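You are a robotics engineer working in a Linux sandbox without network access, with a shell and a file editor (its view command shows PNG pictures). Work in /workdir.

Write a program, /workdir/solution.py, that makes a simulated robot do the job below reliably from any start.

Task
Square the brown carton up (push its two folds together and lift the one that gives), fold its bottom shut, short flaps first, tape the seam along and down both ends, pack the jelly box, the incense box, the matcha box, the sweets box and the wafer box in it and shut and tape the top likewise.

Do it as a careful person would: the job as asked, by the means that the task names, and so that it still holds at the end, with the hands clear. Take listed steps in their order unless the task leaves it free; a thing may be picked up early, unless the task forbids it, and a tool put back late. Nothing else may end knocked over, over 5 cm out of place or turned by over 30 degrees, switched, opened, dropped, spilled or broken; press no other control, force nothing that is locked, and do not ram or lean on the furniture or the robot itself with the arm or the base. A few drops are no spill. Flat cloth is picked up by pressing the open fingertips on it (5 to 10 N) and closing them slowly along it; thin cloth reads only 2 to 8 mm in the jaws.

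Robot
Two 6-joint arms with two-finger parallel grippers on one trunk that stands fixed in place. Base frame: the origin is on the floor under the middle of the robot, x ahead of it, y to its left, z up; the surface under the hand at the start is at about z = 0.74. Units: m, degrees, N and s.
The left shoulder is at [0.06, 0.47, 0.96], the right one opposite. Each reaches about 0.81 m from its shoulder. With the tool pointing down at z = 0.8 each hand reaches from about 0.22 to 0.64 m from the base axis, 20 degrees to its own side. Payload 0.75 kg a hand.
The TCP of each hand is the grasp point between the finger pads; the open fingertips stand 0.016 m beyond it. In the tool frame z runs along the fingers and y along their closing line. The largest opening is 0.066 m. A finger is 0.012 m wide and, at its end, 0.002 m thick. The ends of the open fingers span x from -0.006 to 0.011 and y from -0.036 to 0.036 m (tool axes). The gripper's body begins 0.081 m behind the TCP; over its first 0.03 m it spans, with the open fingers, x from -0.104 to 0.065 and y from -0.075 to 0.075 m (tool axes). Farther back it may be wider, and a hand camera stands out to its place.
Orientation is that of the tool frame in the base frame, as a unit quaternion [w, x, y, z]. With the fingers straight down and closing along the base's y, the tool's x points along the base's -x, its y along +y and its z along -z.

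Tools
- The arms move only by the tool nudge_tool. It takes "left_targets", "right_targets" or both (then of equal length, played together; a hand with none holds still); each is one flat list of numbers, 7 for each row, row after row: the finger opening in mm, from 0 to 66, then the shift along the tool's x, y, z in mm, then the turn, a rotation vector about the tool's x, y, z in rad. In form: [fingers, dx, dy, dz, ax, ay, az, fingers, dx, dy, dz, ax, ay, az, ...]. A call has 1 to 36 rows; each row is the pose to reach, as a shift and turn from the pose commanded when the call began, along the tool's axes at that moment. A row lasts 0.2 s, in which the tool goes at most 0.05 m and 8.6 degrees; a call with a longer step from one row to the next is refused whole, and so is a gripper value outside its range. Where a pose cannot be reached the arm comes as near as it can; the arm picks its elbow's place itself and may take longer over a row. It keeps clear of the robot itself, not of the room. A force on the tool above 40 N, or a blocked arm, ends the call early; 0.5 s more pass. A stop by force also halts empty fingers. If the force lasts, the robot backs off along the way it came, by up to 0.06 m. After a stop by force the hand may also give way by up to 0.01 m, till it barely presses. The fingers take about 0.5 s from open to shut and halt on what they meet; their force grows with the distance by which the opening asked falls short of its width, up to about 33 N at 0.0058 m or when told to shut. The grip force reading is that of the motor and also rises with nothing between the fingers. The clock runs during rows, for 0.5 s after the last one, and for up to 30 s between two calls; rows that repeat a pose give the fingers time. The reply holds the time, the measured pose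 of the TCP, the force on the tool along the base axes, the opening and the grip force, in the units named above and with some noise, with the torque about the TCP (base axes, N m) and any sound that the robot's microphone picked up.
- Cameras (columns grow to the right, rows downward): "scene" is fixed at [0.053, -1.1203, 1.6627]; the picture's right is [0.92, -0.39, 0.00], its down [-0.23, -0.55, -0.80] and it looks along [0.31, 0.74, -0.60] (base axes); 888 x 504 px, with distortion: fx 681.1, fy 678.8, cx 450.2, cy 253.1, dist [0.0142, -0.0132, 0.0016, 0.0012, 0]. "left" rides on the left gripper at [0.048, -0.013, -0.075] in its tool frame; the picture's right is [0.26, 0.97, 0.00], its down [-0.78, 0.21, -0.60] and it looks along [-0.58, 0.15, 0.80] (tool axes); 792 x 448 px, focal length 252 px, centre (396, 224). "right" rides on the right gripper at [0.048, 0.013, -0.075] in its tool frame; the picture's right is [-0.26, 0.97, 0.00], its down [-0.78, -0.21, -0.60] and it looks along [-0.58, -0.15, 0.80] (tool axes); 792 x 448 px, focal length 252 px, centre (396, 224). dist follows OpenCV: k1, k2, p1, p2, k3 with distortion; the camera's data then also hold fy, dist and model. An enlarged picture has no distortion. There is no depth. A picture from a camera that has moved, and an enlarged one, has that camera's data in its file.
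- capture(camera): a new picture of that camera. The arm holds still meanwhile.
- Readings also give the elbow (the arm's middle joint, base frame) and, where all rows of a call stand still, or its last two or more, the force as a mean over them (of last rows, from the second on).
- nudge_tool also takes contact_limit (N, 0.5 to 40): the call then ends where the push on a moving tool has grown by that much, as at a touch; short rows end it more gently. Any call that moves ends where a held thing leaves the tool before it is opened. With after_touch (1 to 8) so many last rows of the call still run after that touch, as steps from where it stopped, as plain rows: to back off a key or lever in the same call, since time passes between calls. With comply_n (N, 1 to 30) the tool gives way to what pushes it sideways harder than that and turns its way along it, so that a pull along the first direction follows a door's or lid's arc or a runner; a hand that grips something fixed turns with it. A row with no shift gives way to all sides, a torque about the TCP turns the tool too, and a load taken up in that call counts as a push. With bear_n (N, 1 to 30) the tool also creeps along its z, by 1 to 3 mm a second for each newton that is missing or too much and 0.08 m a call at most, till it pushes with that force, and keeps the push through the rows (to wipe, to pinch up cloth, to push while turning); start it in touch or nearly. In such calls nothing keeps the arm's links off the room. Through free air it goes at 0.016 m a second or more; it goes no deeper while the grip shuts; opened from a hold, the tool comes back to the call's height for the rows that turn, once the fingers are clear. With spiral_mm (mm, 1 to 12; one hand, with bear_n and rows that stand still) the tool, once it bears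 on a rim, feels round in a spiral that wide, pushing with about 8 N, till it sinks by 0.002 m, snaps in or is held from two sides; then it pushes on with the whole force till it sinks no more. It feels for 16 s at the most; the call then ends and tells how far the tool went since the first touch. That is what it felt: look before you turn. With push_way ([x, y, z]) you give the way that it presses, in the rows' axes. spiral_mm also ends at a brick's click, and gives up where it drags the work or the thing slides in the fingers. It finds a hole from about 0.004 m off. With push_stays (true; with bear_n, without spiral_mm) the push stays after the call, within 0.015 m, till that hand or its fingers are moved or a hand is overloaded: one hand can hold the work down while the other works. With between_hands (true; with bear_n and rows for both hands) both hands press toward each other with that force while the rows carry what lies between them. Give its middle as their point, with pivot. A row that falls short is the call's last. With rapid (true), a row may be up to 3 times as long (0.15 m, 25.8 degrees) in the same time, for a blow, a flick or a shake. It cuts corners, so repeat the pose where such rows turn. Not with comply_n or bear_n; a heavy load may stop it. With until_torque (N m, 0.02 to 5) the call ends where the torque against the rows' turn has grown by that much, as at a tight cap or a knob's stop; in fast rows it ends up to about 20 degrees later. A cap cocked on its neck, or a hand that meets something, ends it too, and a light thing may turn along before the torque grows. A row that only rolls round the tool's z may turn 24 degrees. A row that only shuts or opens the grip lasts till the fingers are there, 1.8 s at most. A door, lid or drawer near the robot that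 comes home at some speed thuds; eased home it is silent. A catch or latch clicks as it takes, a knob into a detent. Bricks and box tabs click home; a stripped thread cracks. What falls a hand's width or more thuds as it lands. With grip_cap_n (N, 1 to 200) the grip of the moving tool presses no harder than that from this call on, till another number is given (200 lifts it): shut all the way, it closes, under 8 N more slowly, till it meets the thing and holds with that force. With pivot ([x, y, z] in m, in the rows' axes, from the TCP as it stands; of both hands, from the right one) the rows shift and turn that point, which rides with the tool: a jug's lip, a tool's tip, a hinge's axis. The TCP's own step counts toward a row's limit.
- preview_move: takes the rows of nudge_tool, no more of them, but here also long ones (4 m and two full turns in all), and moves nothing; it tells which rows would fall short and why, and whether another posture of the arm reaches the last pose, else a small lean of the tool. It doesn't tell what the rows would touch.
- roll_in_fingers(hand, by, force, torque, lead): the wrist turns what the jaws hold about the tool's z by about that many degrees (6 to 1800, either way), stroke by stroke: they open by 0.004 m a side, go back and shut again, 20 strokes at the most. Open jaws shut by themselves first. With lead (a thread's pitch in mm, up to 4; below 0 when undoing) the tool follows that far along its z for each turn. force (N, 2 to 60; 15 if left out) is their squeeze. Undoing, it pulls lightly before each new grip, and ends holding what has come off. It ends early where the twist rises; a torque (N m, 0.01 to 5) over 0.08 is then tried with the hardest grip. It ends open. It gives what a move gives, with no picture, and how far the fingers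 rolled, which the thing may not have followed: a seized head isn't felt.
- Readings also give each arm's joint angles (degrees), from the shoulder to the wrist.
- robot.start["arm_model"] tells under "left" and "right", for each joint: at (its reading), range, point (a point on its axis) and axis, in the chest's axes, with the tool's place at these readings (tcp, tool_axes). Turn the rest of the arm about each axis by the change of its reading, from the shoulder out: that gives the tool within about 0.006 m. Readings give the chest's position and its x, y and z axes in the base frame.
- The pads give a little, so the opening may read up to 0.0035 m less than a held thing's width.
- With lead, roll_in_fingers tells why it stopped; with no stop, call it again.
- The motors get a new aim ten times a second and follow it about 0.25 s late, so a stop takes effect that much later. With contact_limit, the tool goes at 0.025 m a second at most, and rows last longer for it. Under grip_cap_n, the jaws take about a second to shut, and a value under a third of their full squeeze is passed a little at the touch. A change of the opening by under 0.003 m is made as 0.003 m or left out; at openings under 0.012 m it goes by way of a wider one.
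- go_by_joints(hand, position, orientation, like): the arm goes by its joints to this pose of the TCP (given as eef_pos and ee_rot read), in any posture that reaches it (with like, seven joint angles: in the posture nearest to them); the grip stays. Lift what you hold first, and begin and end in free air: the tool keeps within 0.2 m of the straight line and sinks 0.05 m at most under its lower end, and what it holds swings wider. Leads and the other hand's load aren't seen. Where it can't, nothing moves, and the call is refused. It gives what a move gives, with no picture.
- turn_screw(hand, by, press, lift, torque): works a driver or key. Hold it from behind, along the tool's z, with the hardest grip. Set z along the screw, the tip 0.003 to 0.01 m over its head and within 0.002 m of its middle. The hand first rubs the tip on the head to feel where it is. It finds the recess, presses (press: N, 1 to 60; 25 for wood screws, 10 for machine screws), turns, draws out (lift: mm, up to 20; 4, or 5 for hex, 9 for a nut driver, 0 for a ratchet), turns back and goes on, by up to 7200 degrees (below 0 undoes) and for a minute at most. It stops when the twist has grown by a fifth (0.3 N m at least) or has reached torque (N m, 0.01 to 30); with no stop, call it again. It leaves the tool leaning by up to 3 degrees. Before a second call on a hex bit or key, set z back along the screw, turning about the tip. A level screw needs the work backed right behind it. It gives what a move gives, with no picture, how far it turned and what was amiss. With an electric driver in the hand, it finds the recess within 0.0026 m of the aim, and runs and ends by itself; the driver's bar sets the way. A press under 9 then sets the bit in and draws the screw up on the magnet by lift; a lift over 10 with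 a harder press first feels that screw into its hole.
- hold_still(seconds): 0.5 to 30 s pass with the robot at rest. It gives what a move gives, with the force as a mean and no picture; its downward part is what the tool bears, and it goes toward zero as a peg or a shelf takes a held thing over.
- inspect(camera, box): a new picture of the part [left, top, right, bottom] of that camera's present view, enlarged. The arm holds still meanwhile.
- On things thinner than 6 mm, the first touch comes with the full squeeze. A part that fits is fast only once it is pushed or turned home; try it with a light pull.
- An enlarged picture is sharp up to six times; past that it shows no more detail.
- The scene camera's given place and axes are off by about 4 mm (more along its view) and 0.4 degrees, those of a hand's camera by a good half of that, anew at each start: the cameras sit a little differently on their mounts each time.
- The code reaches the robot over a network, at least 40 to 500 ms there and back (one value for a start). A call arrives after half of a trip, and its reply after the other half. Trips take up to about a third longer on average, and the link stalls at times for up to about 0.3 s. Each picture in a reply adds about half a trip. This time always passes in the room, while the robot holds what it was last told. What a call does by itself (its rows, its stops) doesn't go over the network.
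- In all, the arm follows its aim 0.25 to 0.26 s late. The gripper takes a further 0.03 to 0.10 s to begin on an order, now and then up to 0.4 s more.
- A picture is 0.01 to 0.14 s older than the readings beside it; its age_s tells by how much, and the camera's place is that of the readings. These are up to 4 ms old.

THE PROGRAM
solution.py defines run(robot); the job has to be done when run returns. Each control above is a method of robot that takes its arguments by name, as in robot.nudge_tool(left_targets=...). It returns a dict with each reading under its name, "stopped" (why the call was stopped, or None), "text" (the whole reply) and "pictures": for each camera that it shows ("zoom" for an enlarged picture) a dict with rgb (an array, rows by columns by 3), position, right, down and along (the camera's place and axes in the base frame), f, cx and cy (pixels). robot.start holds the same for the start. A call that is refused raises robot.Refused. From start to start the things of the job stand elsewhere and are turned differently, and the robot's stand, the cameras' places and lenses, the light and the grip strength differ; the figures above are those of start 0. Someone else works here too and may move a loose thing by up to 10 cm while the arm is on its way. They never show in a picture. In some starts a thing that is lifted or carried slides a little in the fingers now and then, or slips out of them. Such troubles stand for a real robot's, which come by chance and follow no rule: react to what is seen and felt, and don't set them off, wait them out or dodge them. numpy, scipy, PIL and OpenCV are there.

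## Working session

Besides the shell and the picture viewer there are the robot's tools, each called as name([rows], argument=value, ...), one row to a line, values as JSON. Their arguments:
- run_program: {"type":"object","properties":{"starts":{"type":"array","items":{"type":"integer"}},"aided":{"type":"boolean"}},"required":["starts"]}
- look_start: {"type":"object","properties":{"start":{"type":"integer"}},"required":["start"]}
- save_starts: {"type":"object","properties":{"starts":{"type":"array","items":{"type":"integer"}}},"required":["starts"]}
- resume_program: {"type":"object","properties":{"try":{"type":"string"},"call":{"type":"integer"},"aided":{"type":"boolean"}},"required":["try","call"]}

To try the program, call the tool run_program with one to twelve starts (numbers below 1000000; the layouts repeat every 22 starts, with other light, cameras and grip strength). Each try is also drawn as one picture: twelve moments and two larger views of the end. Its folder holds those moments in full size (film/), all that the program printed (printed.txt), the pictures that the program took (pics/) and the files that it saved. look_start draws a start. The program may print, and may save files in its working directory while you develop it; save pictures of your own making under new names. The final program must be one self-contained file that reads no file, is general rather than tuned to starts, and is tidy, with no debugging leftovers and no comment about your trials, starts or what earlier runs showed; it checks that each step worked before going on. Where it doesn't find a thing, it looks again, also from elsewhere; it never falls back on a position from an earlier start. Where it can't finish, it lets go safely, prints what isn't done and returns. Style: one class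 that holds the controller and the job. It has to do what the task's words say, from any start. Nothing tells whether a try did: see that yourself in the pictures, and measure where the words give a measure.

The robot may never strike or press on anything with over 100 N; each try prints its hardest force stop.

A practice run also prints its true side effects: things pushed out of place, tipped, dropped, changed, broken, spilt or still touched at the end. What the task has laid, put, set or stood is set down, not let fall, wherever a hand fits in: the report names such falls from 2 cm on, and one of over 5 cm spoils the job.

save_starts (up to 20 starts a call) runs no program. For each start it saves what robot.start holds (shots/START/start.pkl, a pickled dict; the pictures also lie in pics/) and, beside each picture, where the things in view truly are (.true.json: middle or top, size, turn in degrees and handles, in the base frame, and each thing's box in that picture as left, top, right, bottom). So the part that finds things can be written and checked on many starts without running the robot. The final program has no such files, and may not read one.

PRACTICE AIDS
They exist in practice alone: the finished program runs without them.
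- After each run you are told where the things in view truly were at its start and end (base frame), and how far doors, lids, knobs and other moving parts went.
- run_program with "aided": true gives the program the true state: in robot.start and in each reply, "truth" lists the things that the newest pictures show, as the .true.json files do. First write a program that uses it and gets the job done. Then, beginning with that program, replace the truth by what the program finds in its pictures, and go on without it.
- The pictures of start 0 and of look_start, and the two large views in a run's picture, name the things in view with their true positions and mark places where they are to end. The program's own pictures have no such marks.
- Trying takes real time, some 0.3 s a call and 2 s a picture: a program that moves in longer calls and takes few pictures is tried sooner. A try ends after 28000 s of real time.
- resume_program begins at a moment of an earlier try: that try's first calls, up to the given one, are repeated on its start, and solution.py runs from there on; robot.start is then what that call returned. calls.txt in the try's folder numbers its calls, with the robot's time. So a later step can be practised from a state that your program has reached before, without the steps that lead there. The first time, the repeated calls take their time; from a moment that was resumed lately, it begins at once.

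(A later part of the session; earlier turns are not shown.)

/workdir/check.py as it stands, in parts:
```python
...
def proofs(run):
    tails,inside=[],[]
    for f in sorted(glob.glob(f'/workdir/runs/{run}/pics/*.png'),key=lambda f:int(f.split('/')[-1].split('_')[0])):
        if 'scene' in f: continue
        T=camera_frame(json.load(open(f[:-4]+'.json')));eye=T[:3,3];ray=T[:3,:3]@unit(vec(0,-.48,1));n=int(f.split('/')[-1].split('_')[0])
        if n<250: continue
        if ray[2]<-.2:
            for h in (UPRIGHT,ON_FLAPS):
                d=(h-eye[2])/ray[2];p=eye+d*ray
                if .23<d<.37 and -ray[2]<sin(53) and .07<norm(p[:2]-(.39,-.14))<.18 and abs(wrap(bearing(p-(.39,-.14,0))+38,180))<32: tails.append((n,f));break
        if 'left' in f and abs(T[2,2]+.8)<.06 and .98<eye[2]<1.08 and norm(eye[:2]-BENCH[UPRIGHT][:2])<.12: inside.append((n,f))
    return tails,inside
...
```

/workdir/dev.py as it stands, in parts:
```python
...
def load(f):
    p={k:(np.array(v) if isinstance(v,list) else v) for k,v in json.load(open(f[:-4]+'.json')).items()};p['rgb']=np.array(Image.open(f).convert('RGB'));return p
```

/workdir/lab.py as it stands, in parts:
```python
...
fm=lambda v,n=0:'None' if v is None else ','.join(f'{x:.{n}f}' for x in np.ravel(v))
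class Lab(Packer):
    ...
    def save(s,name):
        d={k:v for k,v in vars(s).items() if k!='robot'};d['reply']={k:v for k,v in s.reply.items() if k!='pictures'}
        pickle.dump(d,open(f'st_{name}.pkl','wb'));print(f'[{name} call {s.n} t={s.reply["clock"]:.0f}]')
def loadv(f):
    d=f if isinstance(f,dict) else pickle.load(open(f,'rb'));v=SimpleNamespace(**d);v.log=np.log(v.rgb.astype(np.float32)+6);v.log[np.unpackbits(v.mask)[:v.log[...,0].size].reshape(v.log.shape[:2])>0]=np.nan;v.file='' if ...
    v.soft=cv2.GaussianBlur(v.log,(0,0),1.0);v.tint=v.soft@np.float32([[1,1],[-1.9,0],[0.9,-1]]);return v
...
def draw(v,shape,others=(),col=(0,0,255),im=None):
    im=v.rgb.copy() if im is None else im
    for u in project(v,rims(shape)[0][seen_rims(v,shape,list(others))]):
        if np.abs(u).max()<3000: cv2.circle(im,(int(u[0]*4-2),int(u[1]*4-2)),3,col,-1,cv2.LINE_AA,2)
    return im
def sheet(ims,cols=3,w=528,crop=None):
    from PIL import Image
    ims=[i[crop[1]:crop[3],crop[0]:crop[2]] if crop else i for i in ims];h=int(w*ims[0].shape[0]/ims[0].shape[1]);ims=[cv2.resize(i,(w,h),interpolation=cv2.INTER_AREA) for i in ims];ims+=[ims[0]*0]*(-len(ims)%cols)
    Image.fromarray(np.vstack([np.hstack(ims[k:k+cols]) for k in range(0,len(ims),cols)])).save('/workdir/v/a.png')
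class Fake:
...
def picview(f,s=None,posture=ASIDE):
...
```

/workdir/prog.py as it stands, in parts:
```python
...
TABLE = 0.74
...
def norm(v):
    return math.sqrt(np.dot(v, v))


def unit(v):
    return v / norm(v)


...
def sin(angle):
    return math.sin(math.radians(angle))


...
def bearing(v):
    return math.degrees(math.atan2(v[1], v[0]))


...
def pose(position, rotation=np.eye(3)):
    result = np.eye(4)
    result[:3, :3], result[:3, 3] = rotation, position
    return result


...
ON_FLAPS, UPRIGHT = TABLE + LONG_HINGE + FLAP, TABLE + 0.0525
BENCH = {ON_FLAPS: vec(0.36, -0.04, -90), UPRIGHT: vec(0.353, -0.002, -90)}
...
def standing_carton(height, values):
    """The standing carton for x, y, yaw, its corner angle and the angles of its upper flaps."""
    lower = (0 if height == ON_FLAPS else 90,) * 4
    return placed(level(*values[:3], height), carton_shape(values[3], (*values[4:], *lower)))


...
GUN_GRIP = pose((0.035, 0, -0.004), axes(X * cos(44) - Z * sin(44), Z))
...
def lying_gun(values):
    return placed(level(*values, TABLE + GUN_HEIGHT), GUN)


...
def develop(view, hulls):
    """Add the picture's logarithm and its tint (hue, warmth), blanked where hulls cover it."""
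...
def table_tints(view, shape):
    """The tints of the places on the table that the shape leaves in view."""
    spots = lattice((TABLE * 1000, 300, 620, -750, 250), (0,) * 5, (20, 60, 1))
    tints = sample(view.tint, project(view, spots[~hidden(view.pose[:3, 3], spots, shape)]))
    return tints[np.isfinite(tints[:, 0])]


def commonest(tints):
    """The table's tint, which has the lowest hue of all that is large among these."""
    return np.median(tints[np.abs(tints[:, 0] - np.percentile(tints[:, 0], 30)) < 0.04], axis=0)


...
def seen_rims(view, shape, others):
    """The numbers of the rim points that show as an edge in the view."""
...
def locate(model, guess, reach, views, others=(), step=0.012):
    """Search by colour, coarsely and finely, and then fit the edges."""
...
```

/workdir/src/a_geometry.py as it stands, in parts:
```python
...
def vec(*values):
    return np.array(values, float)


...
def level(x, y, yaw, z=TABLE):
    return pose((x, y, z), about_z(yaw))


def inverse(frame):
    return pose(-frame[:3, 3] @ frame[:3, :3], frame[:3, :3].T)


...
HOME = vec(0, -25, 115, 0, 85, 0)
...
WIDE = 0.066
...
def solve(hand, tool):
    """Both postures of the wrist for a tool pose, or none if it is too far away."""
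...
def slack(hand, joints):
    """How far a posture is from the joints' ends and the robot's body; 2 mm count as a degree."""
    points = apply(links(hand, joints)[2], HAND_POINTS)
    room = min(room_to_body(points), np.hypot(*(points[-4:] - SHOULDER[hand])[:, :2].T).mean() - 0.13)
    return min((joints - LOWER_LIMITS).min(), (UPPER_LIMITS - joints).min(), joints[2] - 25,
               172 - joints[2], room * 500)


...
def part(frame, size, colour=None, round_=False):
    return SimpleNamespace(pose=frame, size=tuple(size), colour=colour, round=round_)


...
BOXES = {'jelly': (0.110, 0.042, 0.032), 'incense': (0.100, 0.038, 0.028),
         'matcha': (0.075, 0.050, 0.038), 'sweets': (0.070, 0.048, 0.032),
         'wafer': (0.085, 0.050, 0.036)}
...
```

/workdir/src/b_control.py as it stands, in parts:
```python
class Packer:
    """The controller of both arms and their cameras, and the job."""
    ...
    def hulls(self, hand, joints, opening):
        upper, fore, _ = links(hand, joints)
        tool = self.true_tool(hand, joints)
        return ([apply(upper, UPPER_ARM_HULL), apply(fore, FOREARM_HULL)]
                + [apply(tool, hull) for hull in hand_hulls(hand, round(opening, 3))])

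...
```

View /workdir/v/b.png

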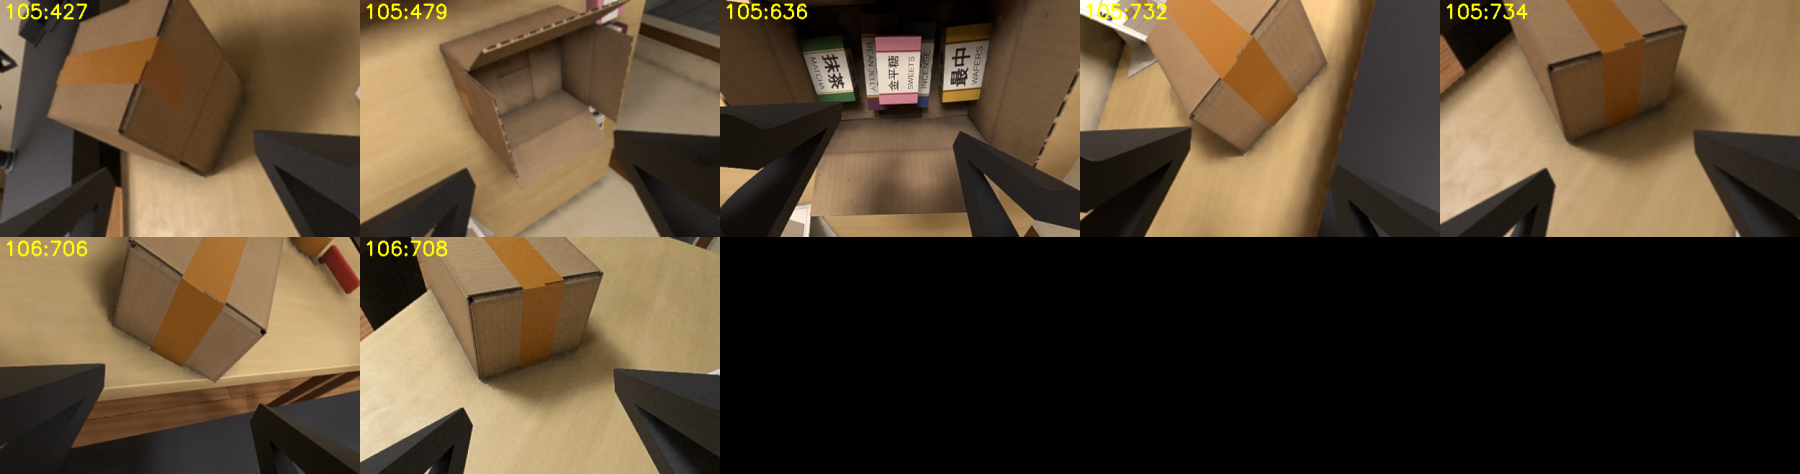

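```bash
cd /workdir && sed -i 's/abs(T\[2,2\]+.8)<.06/abs(T[2,2]+.8)<.11/' check.py && python check.py 112 106 && cp v/a.png v/b.png && cat >> lab.py <<'EOF'
def picsheet(run,nums,cols=3,w=600):
    from PIL import Image
    ims=[]
    for n in nums:
        f=glob.glob(f'/workdir/runs/{run}/pics/{n:03d}_*.png')[0];im=cv2.resize(np.array(Image.open(f).convert('RGB')),(792,448));cv2.putText(im,f.split('/')[-1][:-4],(5,440),0,1,(255,255,0),2);ims.append(im)
    sheet(ims,cols=cols,w=w)
EOF
python -c "
from lab import *
picsheet('112_start109',[480,482,495,511,514,517,520,522,524,526,529,532,535,540,548,551])"; cd /workdir; python - <<'EOF'
from PIL import Image
a=Image.open('/workdir/v/a.png');b=Image.open('/workdir/v/b.png');c=Image.new('RGB',(1800,a.height+b.height));c.paste(b,(0,0));c.paste(a,(0,b.height));c.save('/workdir/v/a.png')
EOF
```

```text
112_start106 [430, 432, 706, 708] 610
```

View /workdir/v/a.png

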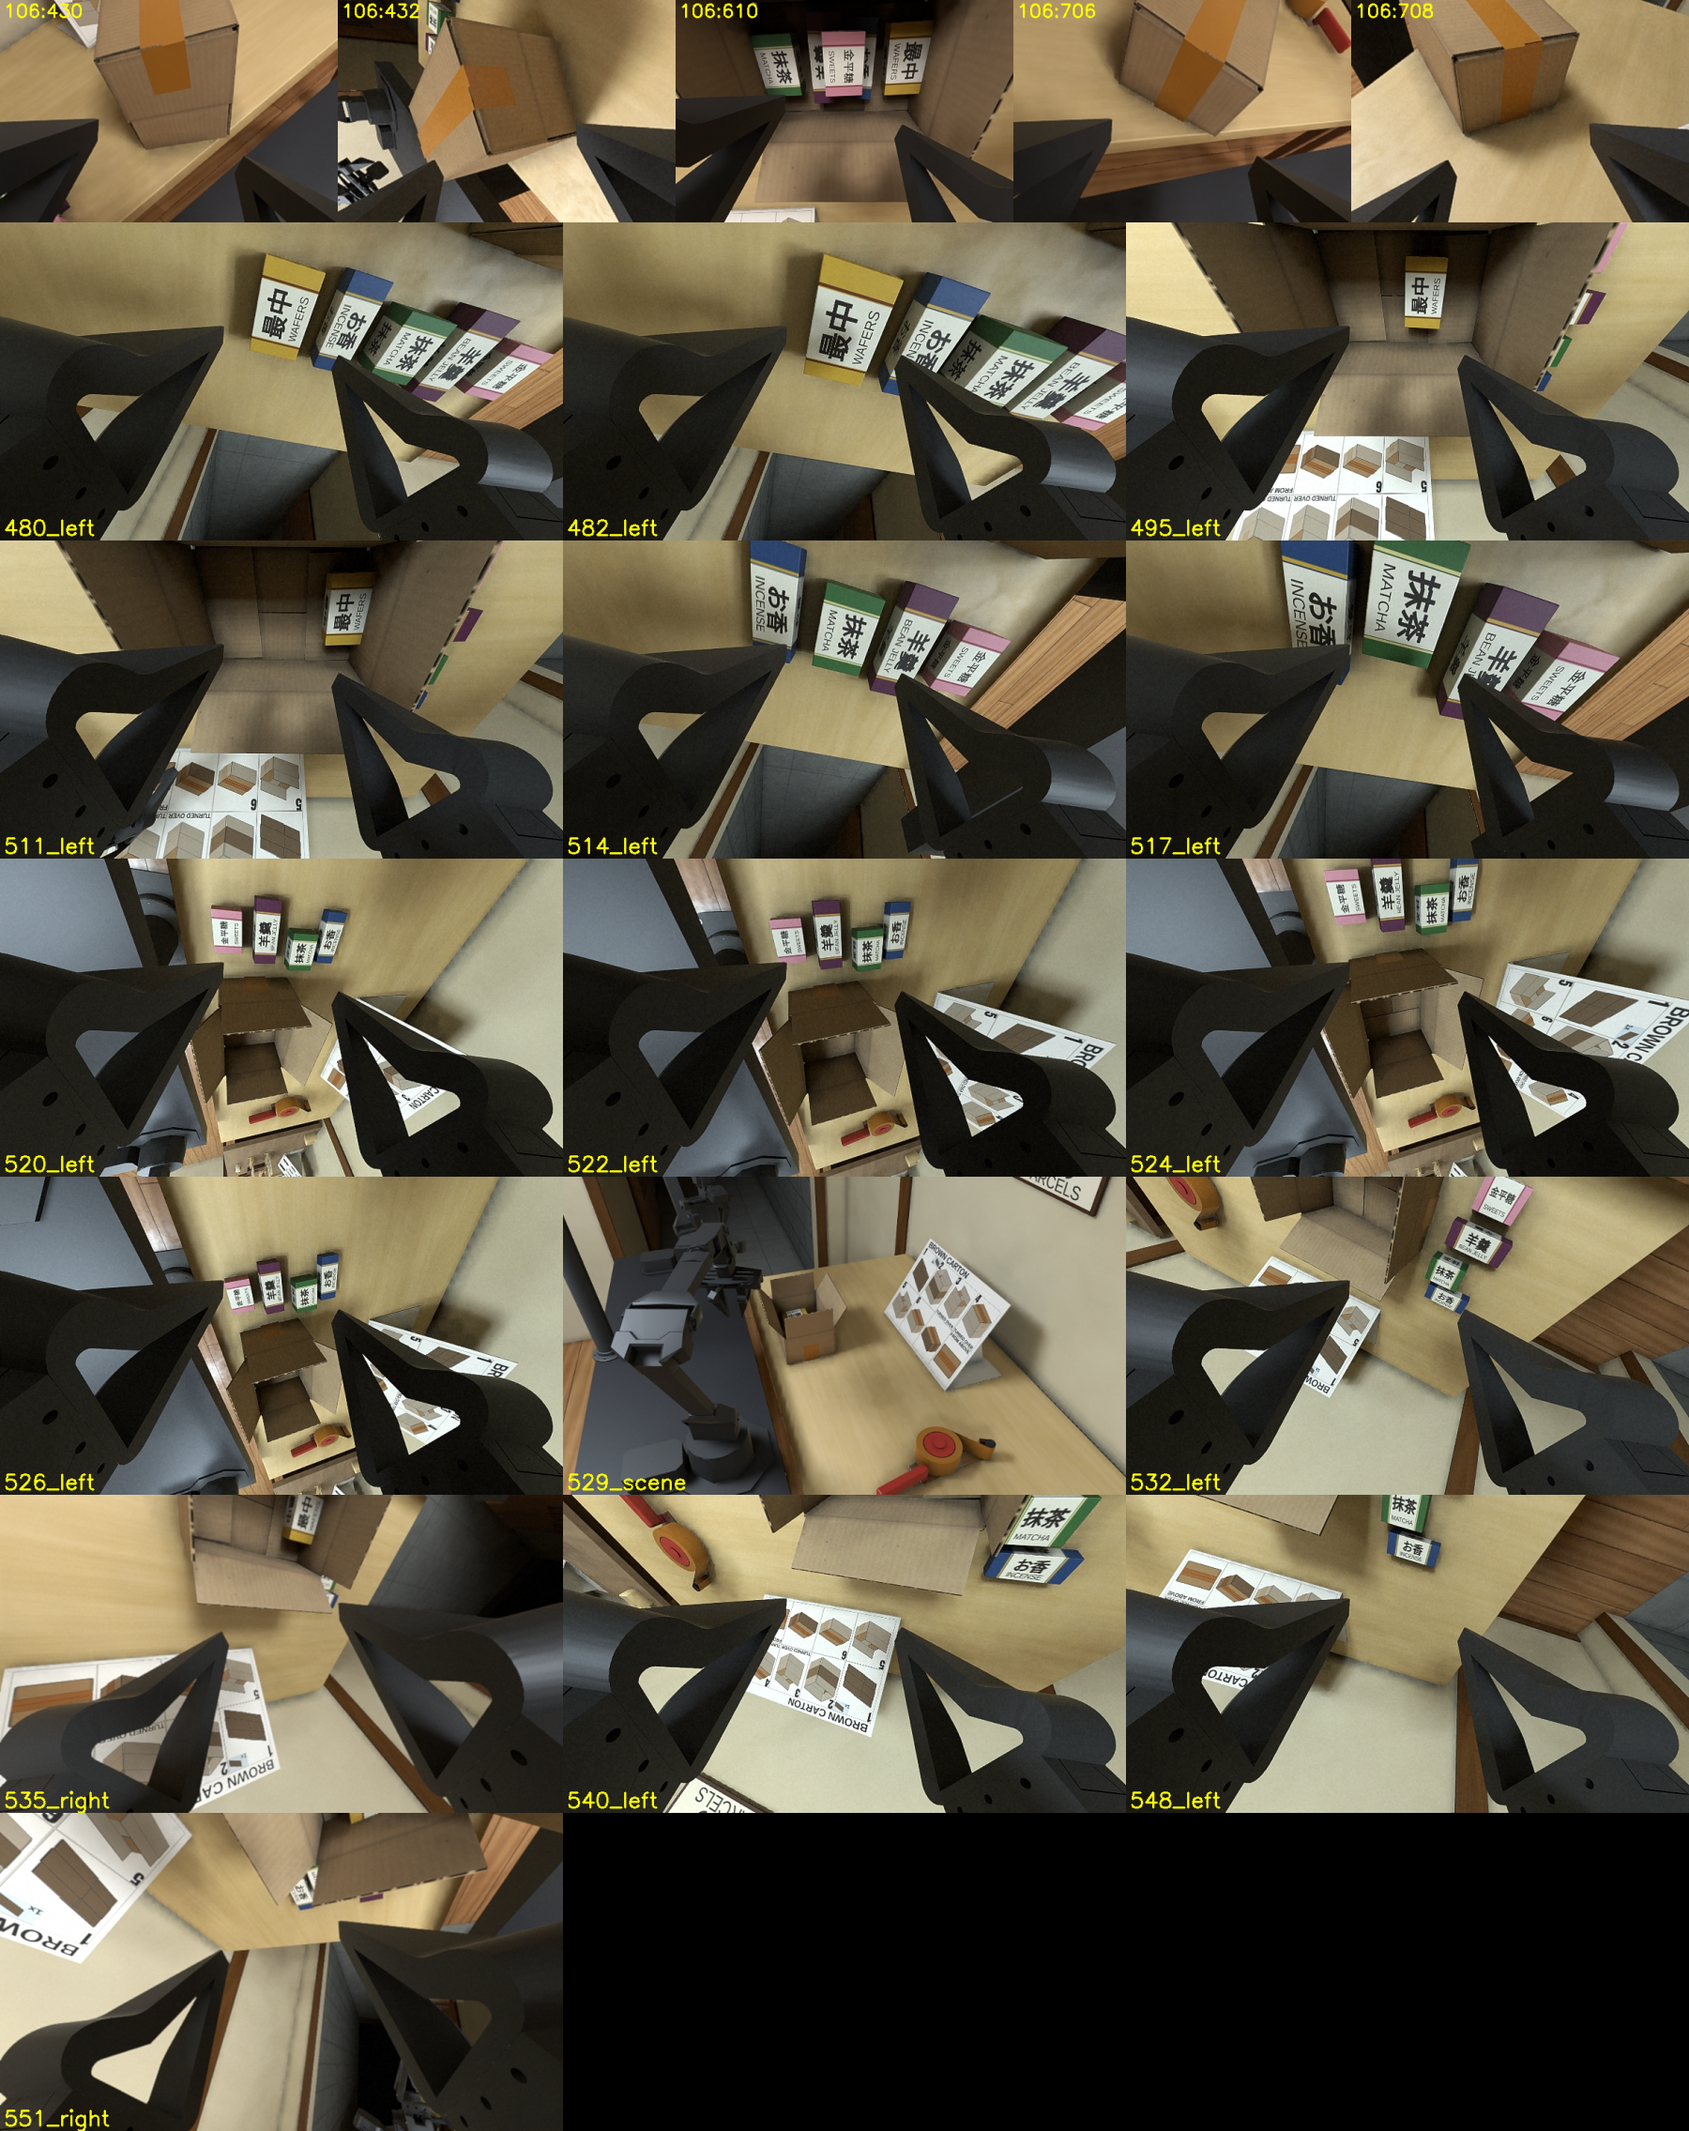

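```bash
cd /workdir && grep -n "def lying_box" -A14 src/a_geometry.py; grep -n "^BOXES\|^SLOTS" -A4 src/a_geometry.py; cat > /tmp/a.py <<'EOF'
from lab import *
run='runs/112_start109/pics/'
s=Packer(Fake(0))
room=[part(level(0.5, -0.2, 0), (0.6, 1.4, 0.16)),part(level(0.81, -0.25, 0), (0.36, 1.0, 0.54))]
T=np.zeros((0,2))
for f in sorted(glob.glob(run+'0*left.png'))[1:]:
    if len(T)<4000: T=np.r_[T,table_tints(picview(f,s),[])]
tab=commonest(T);print(len(T),tab)
ims=[]
for n in (517,520,522,524,526):
    v=picview(run+f'{n}_left.png',s);v.table=tab;im=v.rgb.copy()
    for name in ('jelly','incense','matcha','sweets'):
        L,W,H=BOXES[name]
        for size in((L,W,H),(L,H,W)):
            m=functools.partial(lying_box,name,size);r=locate(m,vec(.48,0,0),(.28,.42,90),[v],[])
            print(n,name,size==(L,W,H),fm(r.values*(1000,1000,1)),f'score {r.score:.2f} share {r.share:.2f} tried {r.tried}')
            if size==(L,W,H): draw(v,m(r.values),im=im)
    ims.append(im)
sheet(ims,cols=3,w=600)
EOF
python - < /tmp/a.py
```

```text
350:def lying_box(name, size, values, base=TABLE):
351-    return placed(level(*values, base + size[2] / 2), box_shape(name, size))
352-
353-
354-# The tape gun around the middle of its handle: x toward its nose, y toward its roll.
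355-GUN_HEIGHT = 0.029
356-GUN_TURNING_PLACE = vec(0.44, -0.58, TABLE + GUN_HEIGHT)
357-ROLLER = vec(0.235, -0.034, 0)
358-GUN = [part(pose((0.001, 0, 0)), (0.122, 0.02, 0.029), 'red'),
359-       part(pose((0.1296, 0.026, 0)), (0.107, 0.107, 0.05), 'tape', True),
360-       part(pose((0.1296, 0.026, 0)), (0.071, 0.071, 0.051), 'red', True)]
361-GUN_GRIP = pose((0.035, 0, -0.004), axes(X * cos(44) - Z * sin(44), Z))
362-GUN_IN_HAND = vec(-0.016, 0, -0.032, 37.5)
363-GUN_NOSE = [part(pose((0.2, -0.025, 0)), (0.095, 0.045, 0.056))]
364-
333:BOXES = {'jelly': (0.110, 0.042, 0.032), 'incense': (0.100, 0.038, 0.028),
334-         'matcha': (0.075, 0.050, 0.038), 'sweets': (0.070, 0.048, 0.032),
335-         'wafer': (0.085, 0.050, 0.036)}
336:SLOTS = {name: vec(0.298 + 0.068 * k, 0.21, 90)
337-         for k, name in enumerate(('sweets', 'jelly', 'matcha', 'incense', 'wafer'))}
338-
339-# How far along the carton each box ends up; the last one lies on the two before it.
340-PACKING = {'wafer': -0.085, 'matcha': 0.085, 'jelly': 0.027, 'incense': -0.027, 'sweets': 0}
4390 [-0.1891  0.3883]
517 jelly True 367,229,-91 score 0.04 share 0.67 tried 66
517 jelly False 490,198,82 score 0.17 share 0.29 tried 17
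517 incense True 495,136,88 score 0.19 share 0.50 tried 16
517 incense False 488,135,88 score 0.19 share 0.46 tried 13
517 matcha True 441,194,89 score 0.55 share 0.68 tried 25
517 matcha False 436,133,88 score 0.18 share 1.00 tried 7
517 sweets True 300,229,-91 score 0.26 share 0.59 tried 39
517 sweets False 320,167,-84 score 0.19 share 0.22 tried 46
520 jelly True 371,238,88 score 0.64 share 0.83 tried 42
520 jelly False 373,238,88 score 0.51 share 0.60 tried 40
520 incense True 504,234,86 score 0.48 share 0.61 tried 74
520 incense False 503,234,90 score 0.51 share 0.41 tried 74
520 matcha True 444,209,88 score 0.53 share 0.58 tried 64
520 matcha False 444,210,87 score 0.33 share 0.48 tried 64
520 sweets True 304,238,-91 score 0.69 share 0.81 tried 31
520 sweets False 310,240,88 score 0.36 share 0.61 tried 28
522 jelly True 374,238,88 score 0.60 share 0.81 tried 42
522 jelly False 377,242,88 score 0.58 share 0.57 tried 40
522 incense True 509,234,-94 score 0.54 share 0.65 tried 74
522 incense False 507,235,89 score 0.55 share 0.45 tried 74
522 matcha True 448,208,88 score 0.52 share 0.67 tried 64
522 matcha False 450,208,93 score 0.39 share 0.62 tried 64
522 sweets True 306,237,-91 score 0.55 share 0.86 tried 28
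522 sweets False 313,237,-91 score 0.34 share 0.58 tried 26
524 jelly True 378,238,88 score 0.49 share 1.00 tried 32
524 jelly False 381,239,-92 score 0.51 share 0.57 tried 30
524 incense True 514,234,87 score 0.38 share 0.66 tried 58
524 incense False 512,234,90 score 0.43 share 0.55 tried 58
524 matcha True 452,208,87 score 0.60 share 0.73 tried 64
524 matcha False 454,206,91 score 0.50 share 0.52 tried 64
524 sweets True 309,237,-91 score 0.69 share 1.00 tried 34
524 sweets False 302,239,-91 score 0.37 share 0.60 tried 30
526 jelly True 367,240,-92 score 0.49 share 0.83 tried 42
526 jelly False 370,242,-92 score 0.43 share 0.60 tried 40
526 incense True 499,242,-93 score 0.50 share 0.55 tried 74
526 incense False 497,238,90 score 0.46 share 0.38 tried 74
526 matcha True 439,212,88 score 0.29 share 0.62 tried 88
526 matcha False 442,215,91 score 0.27 share 0.50 tried 88
526 sweets True 301,230,-91 score 0.26 share 0.45 tried 47
526 sweets False 303,247,-108 score 0.31 share 0.37 tried 30
```

```bash
cd /workdir && grep -n "def hand_hulls" -B22 -A22 src/a_geometry.py; cat > /tmp/a.py <<'EOF'
from lab import *
run='runs/112_start109/pics/'
s=Packer(Fake(0));ims=[]
for n in (517,520,524):
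    v=picview(run+f'{n}_left.png',s)
    for q in solve('left',v.given@inverse(s.arms['left'].mount)):
        print(n,fm(q),slack('left',q))
        develop(v,s.hulls('left',q,WIDE)[:6]+s.hulls('right',HOME,WIDE));im=v.rgb.copy();im[np.isnan(v.log[...,0]),0]=255;ims.append(im)
sheet(ims,cols=3,w=500)
EOF
python - < /tmp/a.py
```

```text
204-
205-def sag(hand, joints):
206-    """How far each joint gives under the arm's own weight."""
207-    upper, fore, tool = (frame[:3, :3] for frame in links(hand, joints))
208-    side, weight = SIDE[hand], tool[:, 2] - 0.17 * tool[:, 0]
209-    loads = ((upper[:, 1], 0.2 * weight + 0.65 * fore[:, 2] + 0.95 * upper @ unit(UPPER_ARM)),
210-             (upper[:, 1], 0.1 * weight + 0.38 * fore[:, 2]),
211-             (side * fore[:, 2], 0.43 * weight),
212-             (fore @ about_z(side * joints[3])[:, 1], 0.22 * weight),
213-             (side * tool[:, 2], 0.3 * weight))
214-    return vec(0, *(cross(lever, -Z) @ axis for axis, lever in loads))
215-
216-
217-def lattice(near, far, counts):
218-    """Points that fill the solid between two rectangles (z, x0, x1, y0, y1), given in mm."""
219-    layers = np.linspace(near, far, counts[2]) / 1000
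220-    return np.array([(x, y, z) for z, x0, x1, y0, y1 in layers
221-                     for x in np.linspace(x0, x1, counts[0])
222-                     for y in np.linspace(y0, y1, counts[1])])
223-
224-
225-@functools.lru_cache(None)
226:def hand_hulls(hand, opening):
227-    """The convex pieces of a hand in its tool frame: fingers, rail, bracket, camera, wrist."""
228-    gap, camera = opening * 500, 13 * SIDE[hand]
229-    finger = lattice((16, -3, 9, gap, gap + 2.5), (-58, -29, 29, gap + 7, gap + 33), (2, 2, 8))
230-    root = lattice((-58, -29, 29, gap + 7, gap + 33), (-80, -29, 29, gap + 7, gap + 41), (3, 2, 2))
231-    return [finger, finger * (1, -1, 1), root, root * (1, -1, 1),
232-            lattice((-78, -22, 22, -75, 75), (-110, -22, 22, -75, 75), (3, 7, 2)),
233-            lattice((-95, -104, -20, -26, 26), (-130, -104, -20, -26, 26), (4, 3, 2)),
234-            lattice((-72, 42, 65, camera - 14, camera + 14), (-110, 20, 65, -27, 27), (3, 3, 2)),
235-            lattice((-110, -35, 35, -35, 35), (-220, -35, 35, -35, 35), (3, 3, 4))]
236-
237-
238-UPPER_ARM_HULL = lattice((0, -35, 35, -45, 45), (330, -35, 90, -45, 45), (2, 2, 8))
239-FOREARM_HULL = lattice((0, -35, 35, -45, 45), (300, -30, 30, -35, 35), (2, 2, 8))
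240-
241-
242-# ---------------------------------------------------------------- the things
243-# A shape is a list of parts. A part is a block, or a disc if it is round, around its pose.
244-
245-def part(frame, size, colour=None, round_=False):
246-    return SimpleNamespace(pose=frame, size=tuple(size), colour=colour, round=round_)
247-
248-
517 35,31,92,-3,59,124 39.037127419115095
517 35,31,92,177,-59,-56 1.4241073730300968
520 46,-12,109,-12,73,-51 52.892339278431635
520 46,-12,109,168,-73,129 10.47814047135904
524 55,1,94,-15,79,-53 47.41180219172875
524 55,1,94,165,-79,127 13.14582391221802
```

View /workdir/v/a.png

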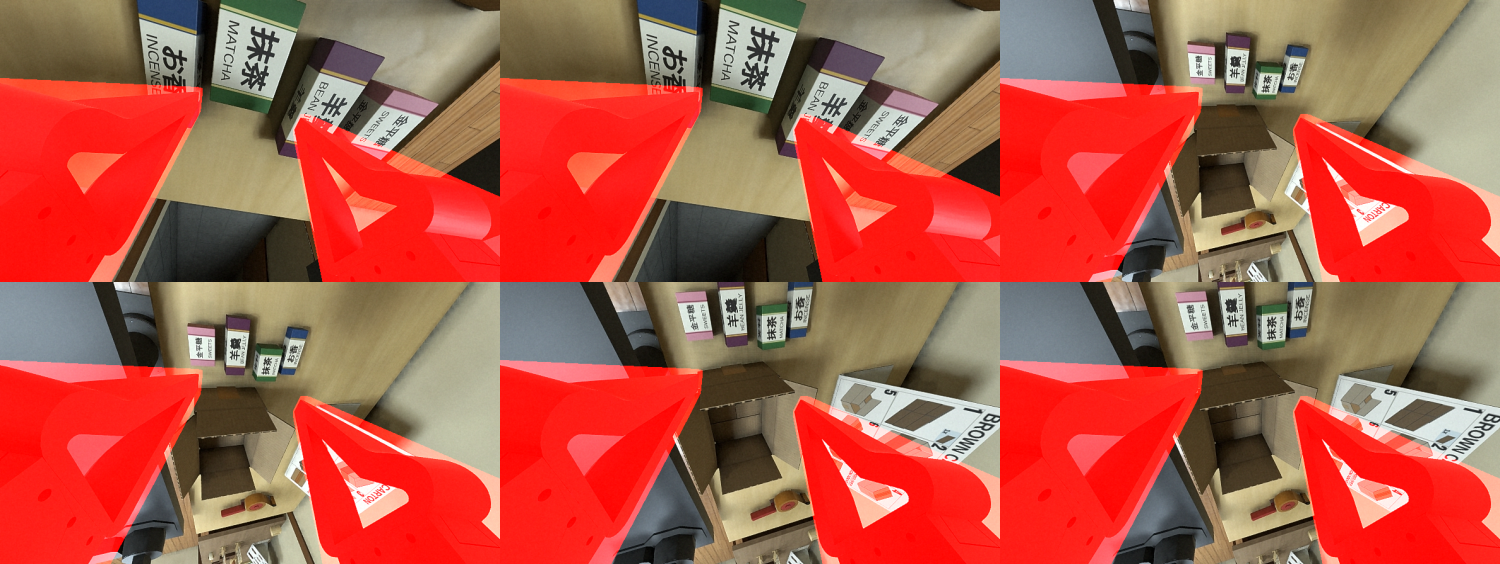

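```bash
cd /workdir && cat > /tmp/a.py <<'EOF'
from lab import *
run='runs/112_start109/pics/'
s=Packer(Fake(0))
cart=standing_carton(UPRIGHT,vec(*BENCH[UPRIGHT],90,-25,0,-25,0))
for n in (520,522,526):
    v=picview(run+f'{n}_left.png',s);v.table=vec(-.189,.388)
    for name in ('jelly','matcha'):
        m=functools.partial(lying_box,name,BOXES[name]);r=locate(m,vec(.48,0,0),(.28,.42,90),[v],cart)
        print(n,name,fm(r.values*(1000,1000,1)),f'score {r.score:.2f} share {r.share:.2f} tried {r.tried}',len(seen_rims(v,m(vec(.48,0,0)),cart)))
F=sorted(glob.glob('runs/112_start103/pics/*.png'),key=lambda f:int(f.split('/')[-1].split('_')[0]))
print(' '.join(f.split('/')[-1][:-4].replace('_left','L').replace('_right','R').replace('_scene','S') for f in F[60:]))
EOF
python - < /tmp/a.py
```

```text
520 jelly 392,237,-66 score 0.10 share 0.48 tried 42 22
520 matcha 449,201,49 score 0.11 share 0.42 tried 64 14
522 jelly 394,243,-66 score 0.06 share 0.50 tried 42 17
522 matcha 444,147,-95 score 0.04 share 0.51 tried 84 9
526 jelly 299,217,-34 score 0.04 share 0.38 tried 61 33
526 matcha 432,213,-32 score 0.00 share 0.40 tried 58 23
265R 277L 279R 290L 292R 301L 303R 337L 339R 348L 350R 355R 357R 362R 367R 386R 388L 394R 396L 400R 408L 410R 428L 430R 439L 441R 448L 450R 454L 456L 469L 485L 489L 491L 504L 520L 523L 525L 539L 541L 543L 556L 558L 560L 574L 582L 584R 617L 619R 627L 630R 634R 636R 640L 642R 645R 647R 649R 651R 655L 657R 661R 663R 665R 667R 672R 677R 695R 697L 699R 702R 704R 709R 714R 732R 734L 736R 738L 741R
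```

```bash
cd /workdir && python -c "
from lab import *
picsheet('112_start103',[355,357,386,634,636,645,647,649,651,661,663,665],cols=4,w=450)"
```

```text
(no output)
```

View /workdir/v/a.png

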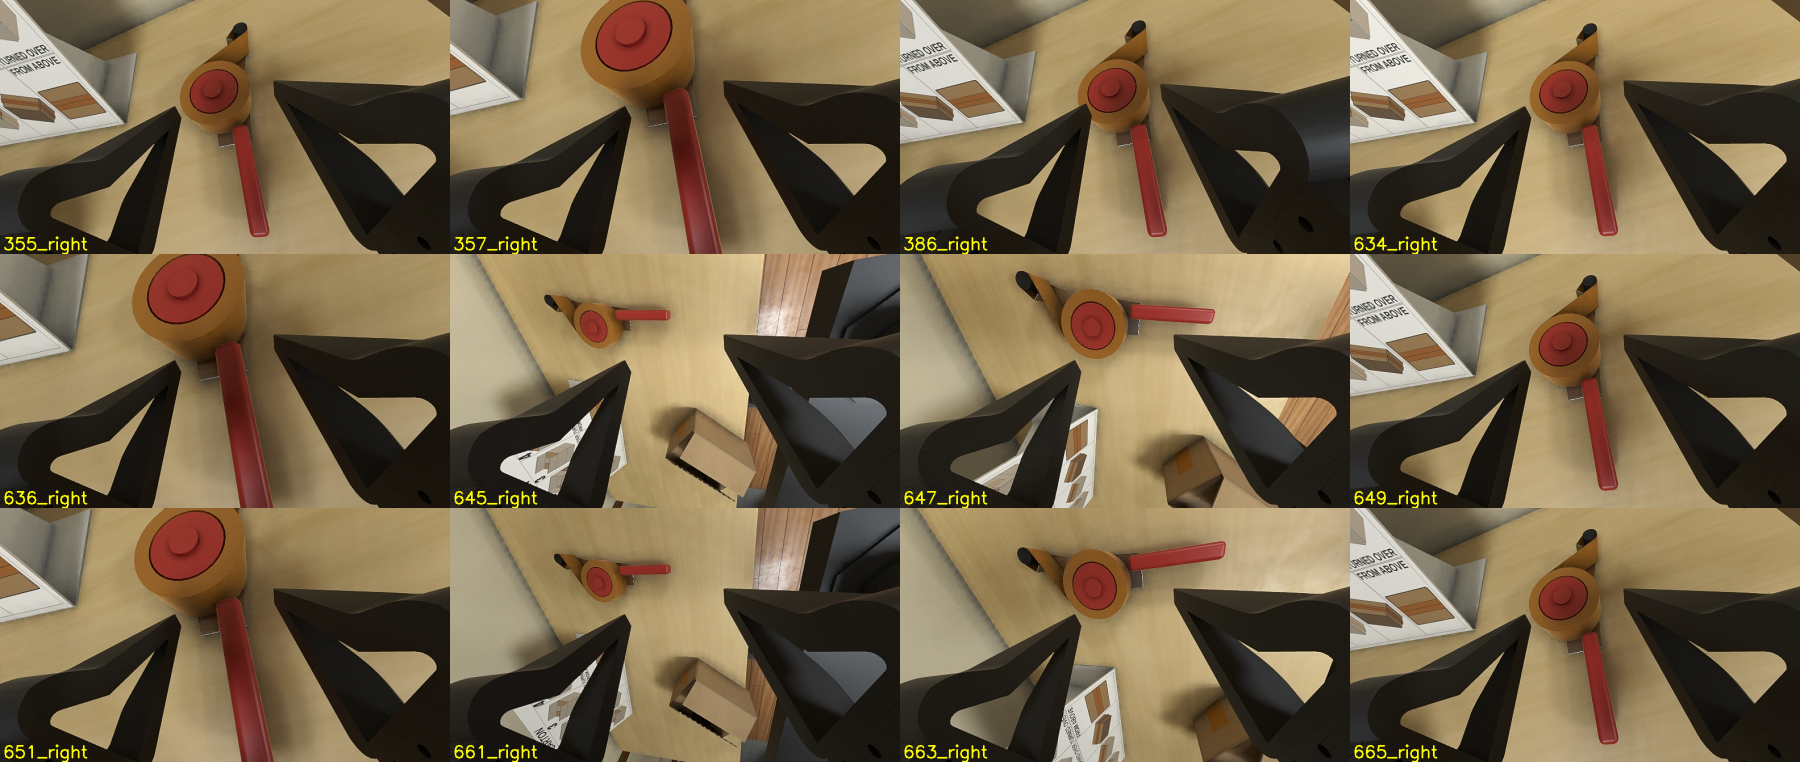

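```bash
cd /workdir && cat > /tmp/a.py <<'EOF'
from lab import *
run='runs/112_start103/pics/'
s=Packer(Fake(0))
T=np.zeros((0,2))
for f in sorted(glob.glob(run+'0*right.png'))[1:]:
    if len(T)<4000: T=np.r_[T,table_tints(picview(f,s),[])]
tab=commonest(T)
for n in (355,357,634,636,649,651,665,667):
    v=picview(run+f'{n}_right.png',s);v.table=tab
    g=v.given@inverse(s.arms['right'].mount)@inverse(GUN_GRIP)
    r=locate(lying_gun,vec(*g[:2,3],bearing(g[:,0])),(.05,.05,12),[v],[]);r=locate(lying_gun,r.values,(.024,.024,10),[v],[])
    print(n,fm(r.values*(1000,1000,1),1),f'score {r.score:.2f} share {r.share:.2f} tried {r.tried}')
for d in sorted(glob.glob('runs/111_start*')):
    out=[]
    for f in sorted(glob.glob(d+'/v*_right.pkl')):
        D=pickle.load(open(f,'rb'));g=D['truth'].get('red tape gun')
        if not g or 'red tape gun' not in D['now'] or abs(g['centre'][2]-.769)>.004: continue
        H=vec(*g['handles'][0])
        if norm(D['pose'][:3,3]-H)>.17: continue
        v=loadv(D);r=locate(lying_gun,vec(*H[:2],g['yaw']),(.024,.024,10),[v],[])
        out.append(f"{r.score:.2f}/{r.share:.2f} e{fm((r.values[:2]-H[:2])*1000)},{r.values[2]-g['yaw']:.0f}")
    print(d[-2:],' | '.join(out))
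EOF
python - < /tmp/a.py
```

```text
355 526.9,-560.4,-4.6 score 0.58 share 0.50 tried 74
357 528.2,-558.6,-4.4 score 0.51 share 0.43 tried 60
634 526.7,-560.1,-4.3 score 0.58 share 0.55 tried 74
636 527.7,-558.2,-4.1 score 0.49 share 0.41 tried 59
649 526.6,-559.9,-4.3 score 0.58 share 0.59 tried 73
651 527.9,-558.4,-4.2 score 0.52 share 0.41 tried 61
665 526.8,-560.0,-4.3 score 0.57 share 0.59 tried 73
667 527.7,-558.5,-4.1 score 0.50 share 0.40 tried 60
20 0.53/0.59 e-2,-1,0 | 0.53/0.67 e-2,-1,0 | 0.52/0.57 e-2,-1,1
22 0.49/0.71 e1,1,1 | 0.47/0.76 e1,2,1
23 0.49/0.76 e2,3,0 | 0.51/0.77 e2,2,1
25 0.45/0.64 e-1,-1,0 | 0.47/0.62 e-1,-1,-0
26 0.44/0.81 e3,-0,0 | 0.44/0.77 e2,-0,1
27 0.44/0.72 e4,0,1 | 0.47/0.71 e4,1,1 | 0.45/0.71 e4,0,1 | 0.45/0.50 e9,1,-0
28 0.48/0.70 e-3,-2,-0 | 0.48/0.75 e-3,-2,-0
30 0.46/0.72 e-0,-5,0 | 0.48/0.77 e0,-4,0
31 0.46/0.74 e6,1,-0 | 0.45/0.70 e6,1,-0 | 0.46/0.71 e6,1,-0
35 0.52/0.71 e1,-7,-0 | 0.51/0.72 e1,-6,0
```

```bash
cd /workdir && for d in runs/0* runs/10[0-9]_*; do rm -f $d/v*.pkl; done; du -sh runs; cat > /tmp/a.py <<'EOF'
from lab import *
rng=np.random.default_rng(0);pos={'far':[],'close':[],'st1':[],'st2':[]};neg=[]
for d in sorted(glob.glob('runs/11[01]_start*')):
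    F=sorted(glob.glob(d+'/v*_right.pkl'));k=0
    for f in F:
        D=pickle.load(open(f,'rb'));g=D['truth'].get('red tape gun')
        if not g or abs(g['centre'][2]-.769)>.004 or g['tilt']: continue
        H=vec(*g['handles'][0]);eye=D['pose'][:3,3];ray=D['pose'][:3,:3]@unit(vec(0,-.48,1));hit=eye+ray*(TABLE-eye[2])/ray[2];dist=norm(hit-eye)
        seen='red tape gun' in D['now']
        if seen and norm(eye-H)<.17: kind,reach='st2',(.024,.024,10)
        elif seen and norm(eye-H)<.26 and -ray[2]<sin(70): kind,reach='st1',(.024,.024,10)
        elif seen and -ray[2]>sin(68) and dist<.33 and hit[1]<-.4: kind,reach='close',(.06,.06,24)
        elif seen and -ray[2]>sin(68) and hit[1]<-.4: kind,reach='far',(.1,.1,24)
        elif k<2 and hit[1]>-.3 and D['call']>300 and rng.uniform()<.3:
            k+=1;v=loadv(D);r=locate(lying_gun,vec(*hit[:2],0),(.15,.15,180),[v],[])
            if norm(r.values[:2]-H[:2])>.1: neg.append((round(float(r.score),2),round(float(r.share),2),int(r.tried)))
            continue
        else: continue
        v=loadv(D);r=locate(lying_gun,vec(*H[:2],g['yaw']),reach,[v],[]);pos[kind].append((r.score,r.share,r.tried,norm(r.values[:2]-H[:2])*1000))
for k,x in pos.items():
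    x=np.array(x);print(k,len(x),'score',fm(np.percentile(x[:,0],(0,5,50)),2),'share',fm(np.percentile(x[:,1],(0,5,50)),2),'sum',fm(np.percentile(x[:,0]+x[:,1],(0,5,50)),2),'err',fm(np.percentile(x[:,3],(50,95,100))))
print(sorted(neg,reverse=True)[:14])
EOF
python - < /tmp/a.py
```

```text
30G	runs
far 26 score 0.06,0.07,0.49 share 0.58,0.58,0.77 sum 0.77,0.81,1.25 err 4,23,39
close 23 score 0.37,0.44,0.51 share 0.53,0.59,0.77 sum 0.97,1.02,1.29 err 4,8,9
st1 89 score 0.00,0.05,0.50 share 0.00,0.34,0.73 sum 0.00,0.40,1.22 err 5,16,51
st2 40 score 0.44,0.44,0.48 share 0.50,0.59,0.71 sum 0.95,1.09,1.20 err 4,8,9
[(0.03, 0.33, 15), (0.0, 0.38, 34), (0.0, 0.38, 13), (0.0, 0.0, 4), (0.0, 0.0, 0), (0.0, 0.0, 0), (0.0, 0.0, 0), (-0.0, 0.0, 0), (0.0, 0.0, 0), (0.0, 0.0, 0), (0.0, 0.0, 0), (-0.05, 0.4, 55), (-0.05, 0.0, 19), (-0.06, 0.17, 18)]
```

```bash
cd /workdir && ls -d runs/10[6-9]_* && ls runs/109_start4/pics | grep png | head -20; du -sh runs/* | sort -h | tail -5; cat > /tmp/a.py <<'EOF'
from lab import *
s=Packer(Fake(0))
T=np.zeros((0,2))
for f in sorted(glob.glob('runs/102_start4/pics/0*right.png'))[1:]:
    if len(T)<4000: T=np.r_[T,table_tints(picview(f,s),[])]
tab=commonest(T);ims=[]
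for f in sorted(glob.glob('runs/109_start4/pics/*right.png'))[-9:]:
    v=picview(f,s);v.table=tab;eye=v.pose[:3,3];ray=v.pose[:3,:3]@unit(vec(0,-.48,1));hit=eye+ray*(TABLE-eye[2])/ray[2]
    r=locate(lying_gun,vec(*hit[:2],0),(.22,.22,180),[v],[]);q=locate(standing_gun,vec(*hit[:2],0),(.22,.22,180),[v],[])
    print(f[-14:],f'lying {r.score:.2f} {r.share:.2f} standing {q.score:.2f} {q.share:.2f}');ims.append(draw(v,lying_gun(r.values)))
sheet(ims,cols=5,w=360)
EOF
python - < /tmp/a.py
```

```text
runs/106_start4
runs/107_start4
runs/108_start4
runs/109_start9
1.6G	runs/110_start14
1.6G	runs/110_start16
1.6G	runs/110_start17
1.6G	runs/110_start21
1.7G	runs/110_start19ls: cannot access 'runs/109_start4/pics': No such file or directory
Traceback (most recent call last):
  File "<stdin>", line 11, in <module>
  File "/workdir/lab.py", line 55, in sheet
    ims=[i[crop[1]:crop[3],crop[0]:crop[2]] if crop else i for i in ims];h=int(w*ims[0].shape[0]/ims[0].shape[1]);ims=[cv2.resize(i,(w,h),interpolation=cv2.INTER_AREA) for i in ims];ims+=[ims[0]*0]*(-len(ims)%cols)
                                                                                 ~~~^^^
IndexError: list index out of range
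```

View /workdir/v/a.png

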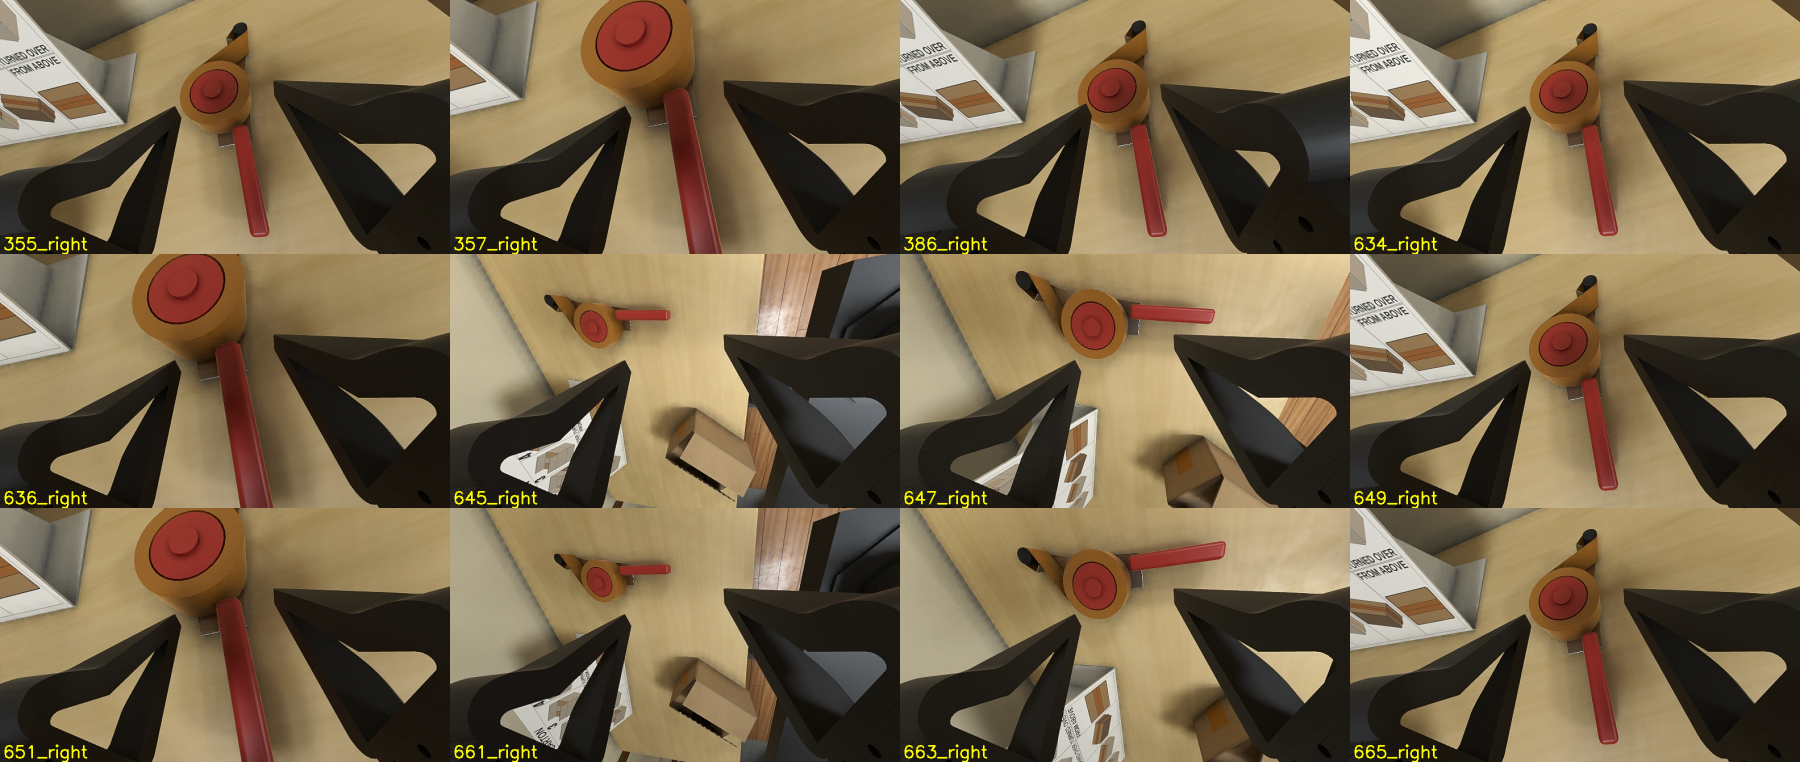

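```bash
cd /workdir && sed -i "s#runs/109_start4/pics/\*right.png'))\[-9:\]#runs/108_start4/pics/*right.png'))[:8]#" /tmp/a.py && python - < /tmp/a.py
```

```text
/744_right.png lying 0.50 0.74 standing 0.23 0.40
/747_right.png lying 0.51 0.69 standing 0.22 0.55
/749_right.png lying 0.47 0.73 standing 0.39 0.40
/757_right.png lying 0.49 0.52 standing 0.25 0.50
/759_right.png lying 0.55 0.59 standing 0.38 0.72
```

```bash
cd /workdir && ls runs/106_start4/pics runs/107_start4/pics runs/102_start4/pics | grep "right.png" | tail -30 | tr '\n' ' '; sed -i "s#for f in sorted(glob.glob('runs/108_start4/pics/\*right.png'))\[:8\]#for f in sorted(glob.glob('runs/102_start4/pics/*right.png'))[-5:]+sorted(glob.glob('runs/107_start4/pics/*right.png'))[:5]#" /tmp/a.py && python - < /tmp/a.py
```

```text
956_right.png 958_right.png 960_right.png 964_right.png 966_right.png 968_right.png 971_right.png 973_right.png 975_right.png 977_right.png 981_right.png 983_right.png 985_right.png 987_right.png 989_right.png 991_right.png 993_right.png 744_right.png 746_right.png 754_right.png 756_right.png 760_right.png 770_right.png 774_right.png 776_right.png 781_right.png 785_right.png 802_right.png 806_right.png 811_right.png /889_right.png lying 0.28 0.28 standing 0.56 0.85
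/891_right.png lying 0.38 0.59 standing 0.35 0.38
/893_right.png lying 0.09 0.46 standing 0.60 0.68
/895_right.png lying 0.00 0.00 standing 0.00 0.00
/897_right.png lying 0.02 0.19 standing 0.00 0.00
/744_right.png lying 0.53 0.58 standing 0.24 0.62
/746_right.png lying 0.47 0.72 standing 0.45 0.60
/754_right.png lying 0.53 0.54 standing 0.25 0.45
/756_right.png lying 0.51 0.80 standing 0.46 0.60
/760_right.png lying 0.00 0.00 standing -0.08 0.00
```

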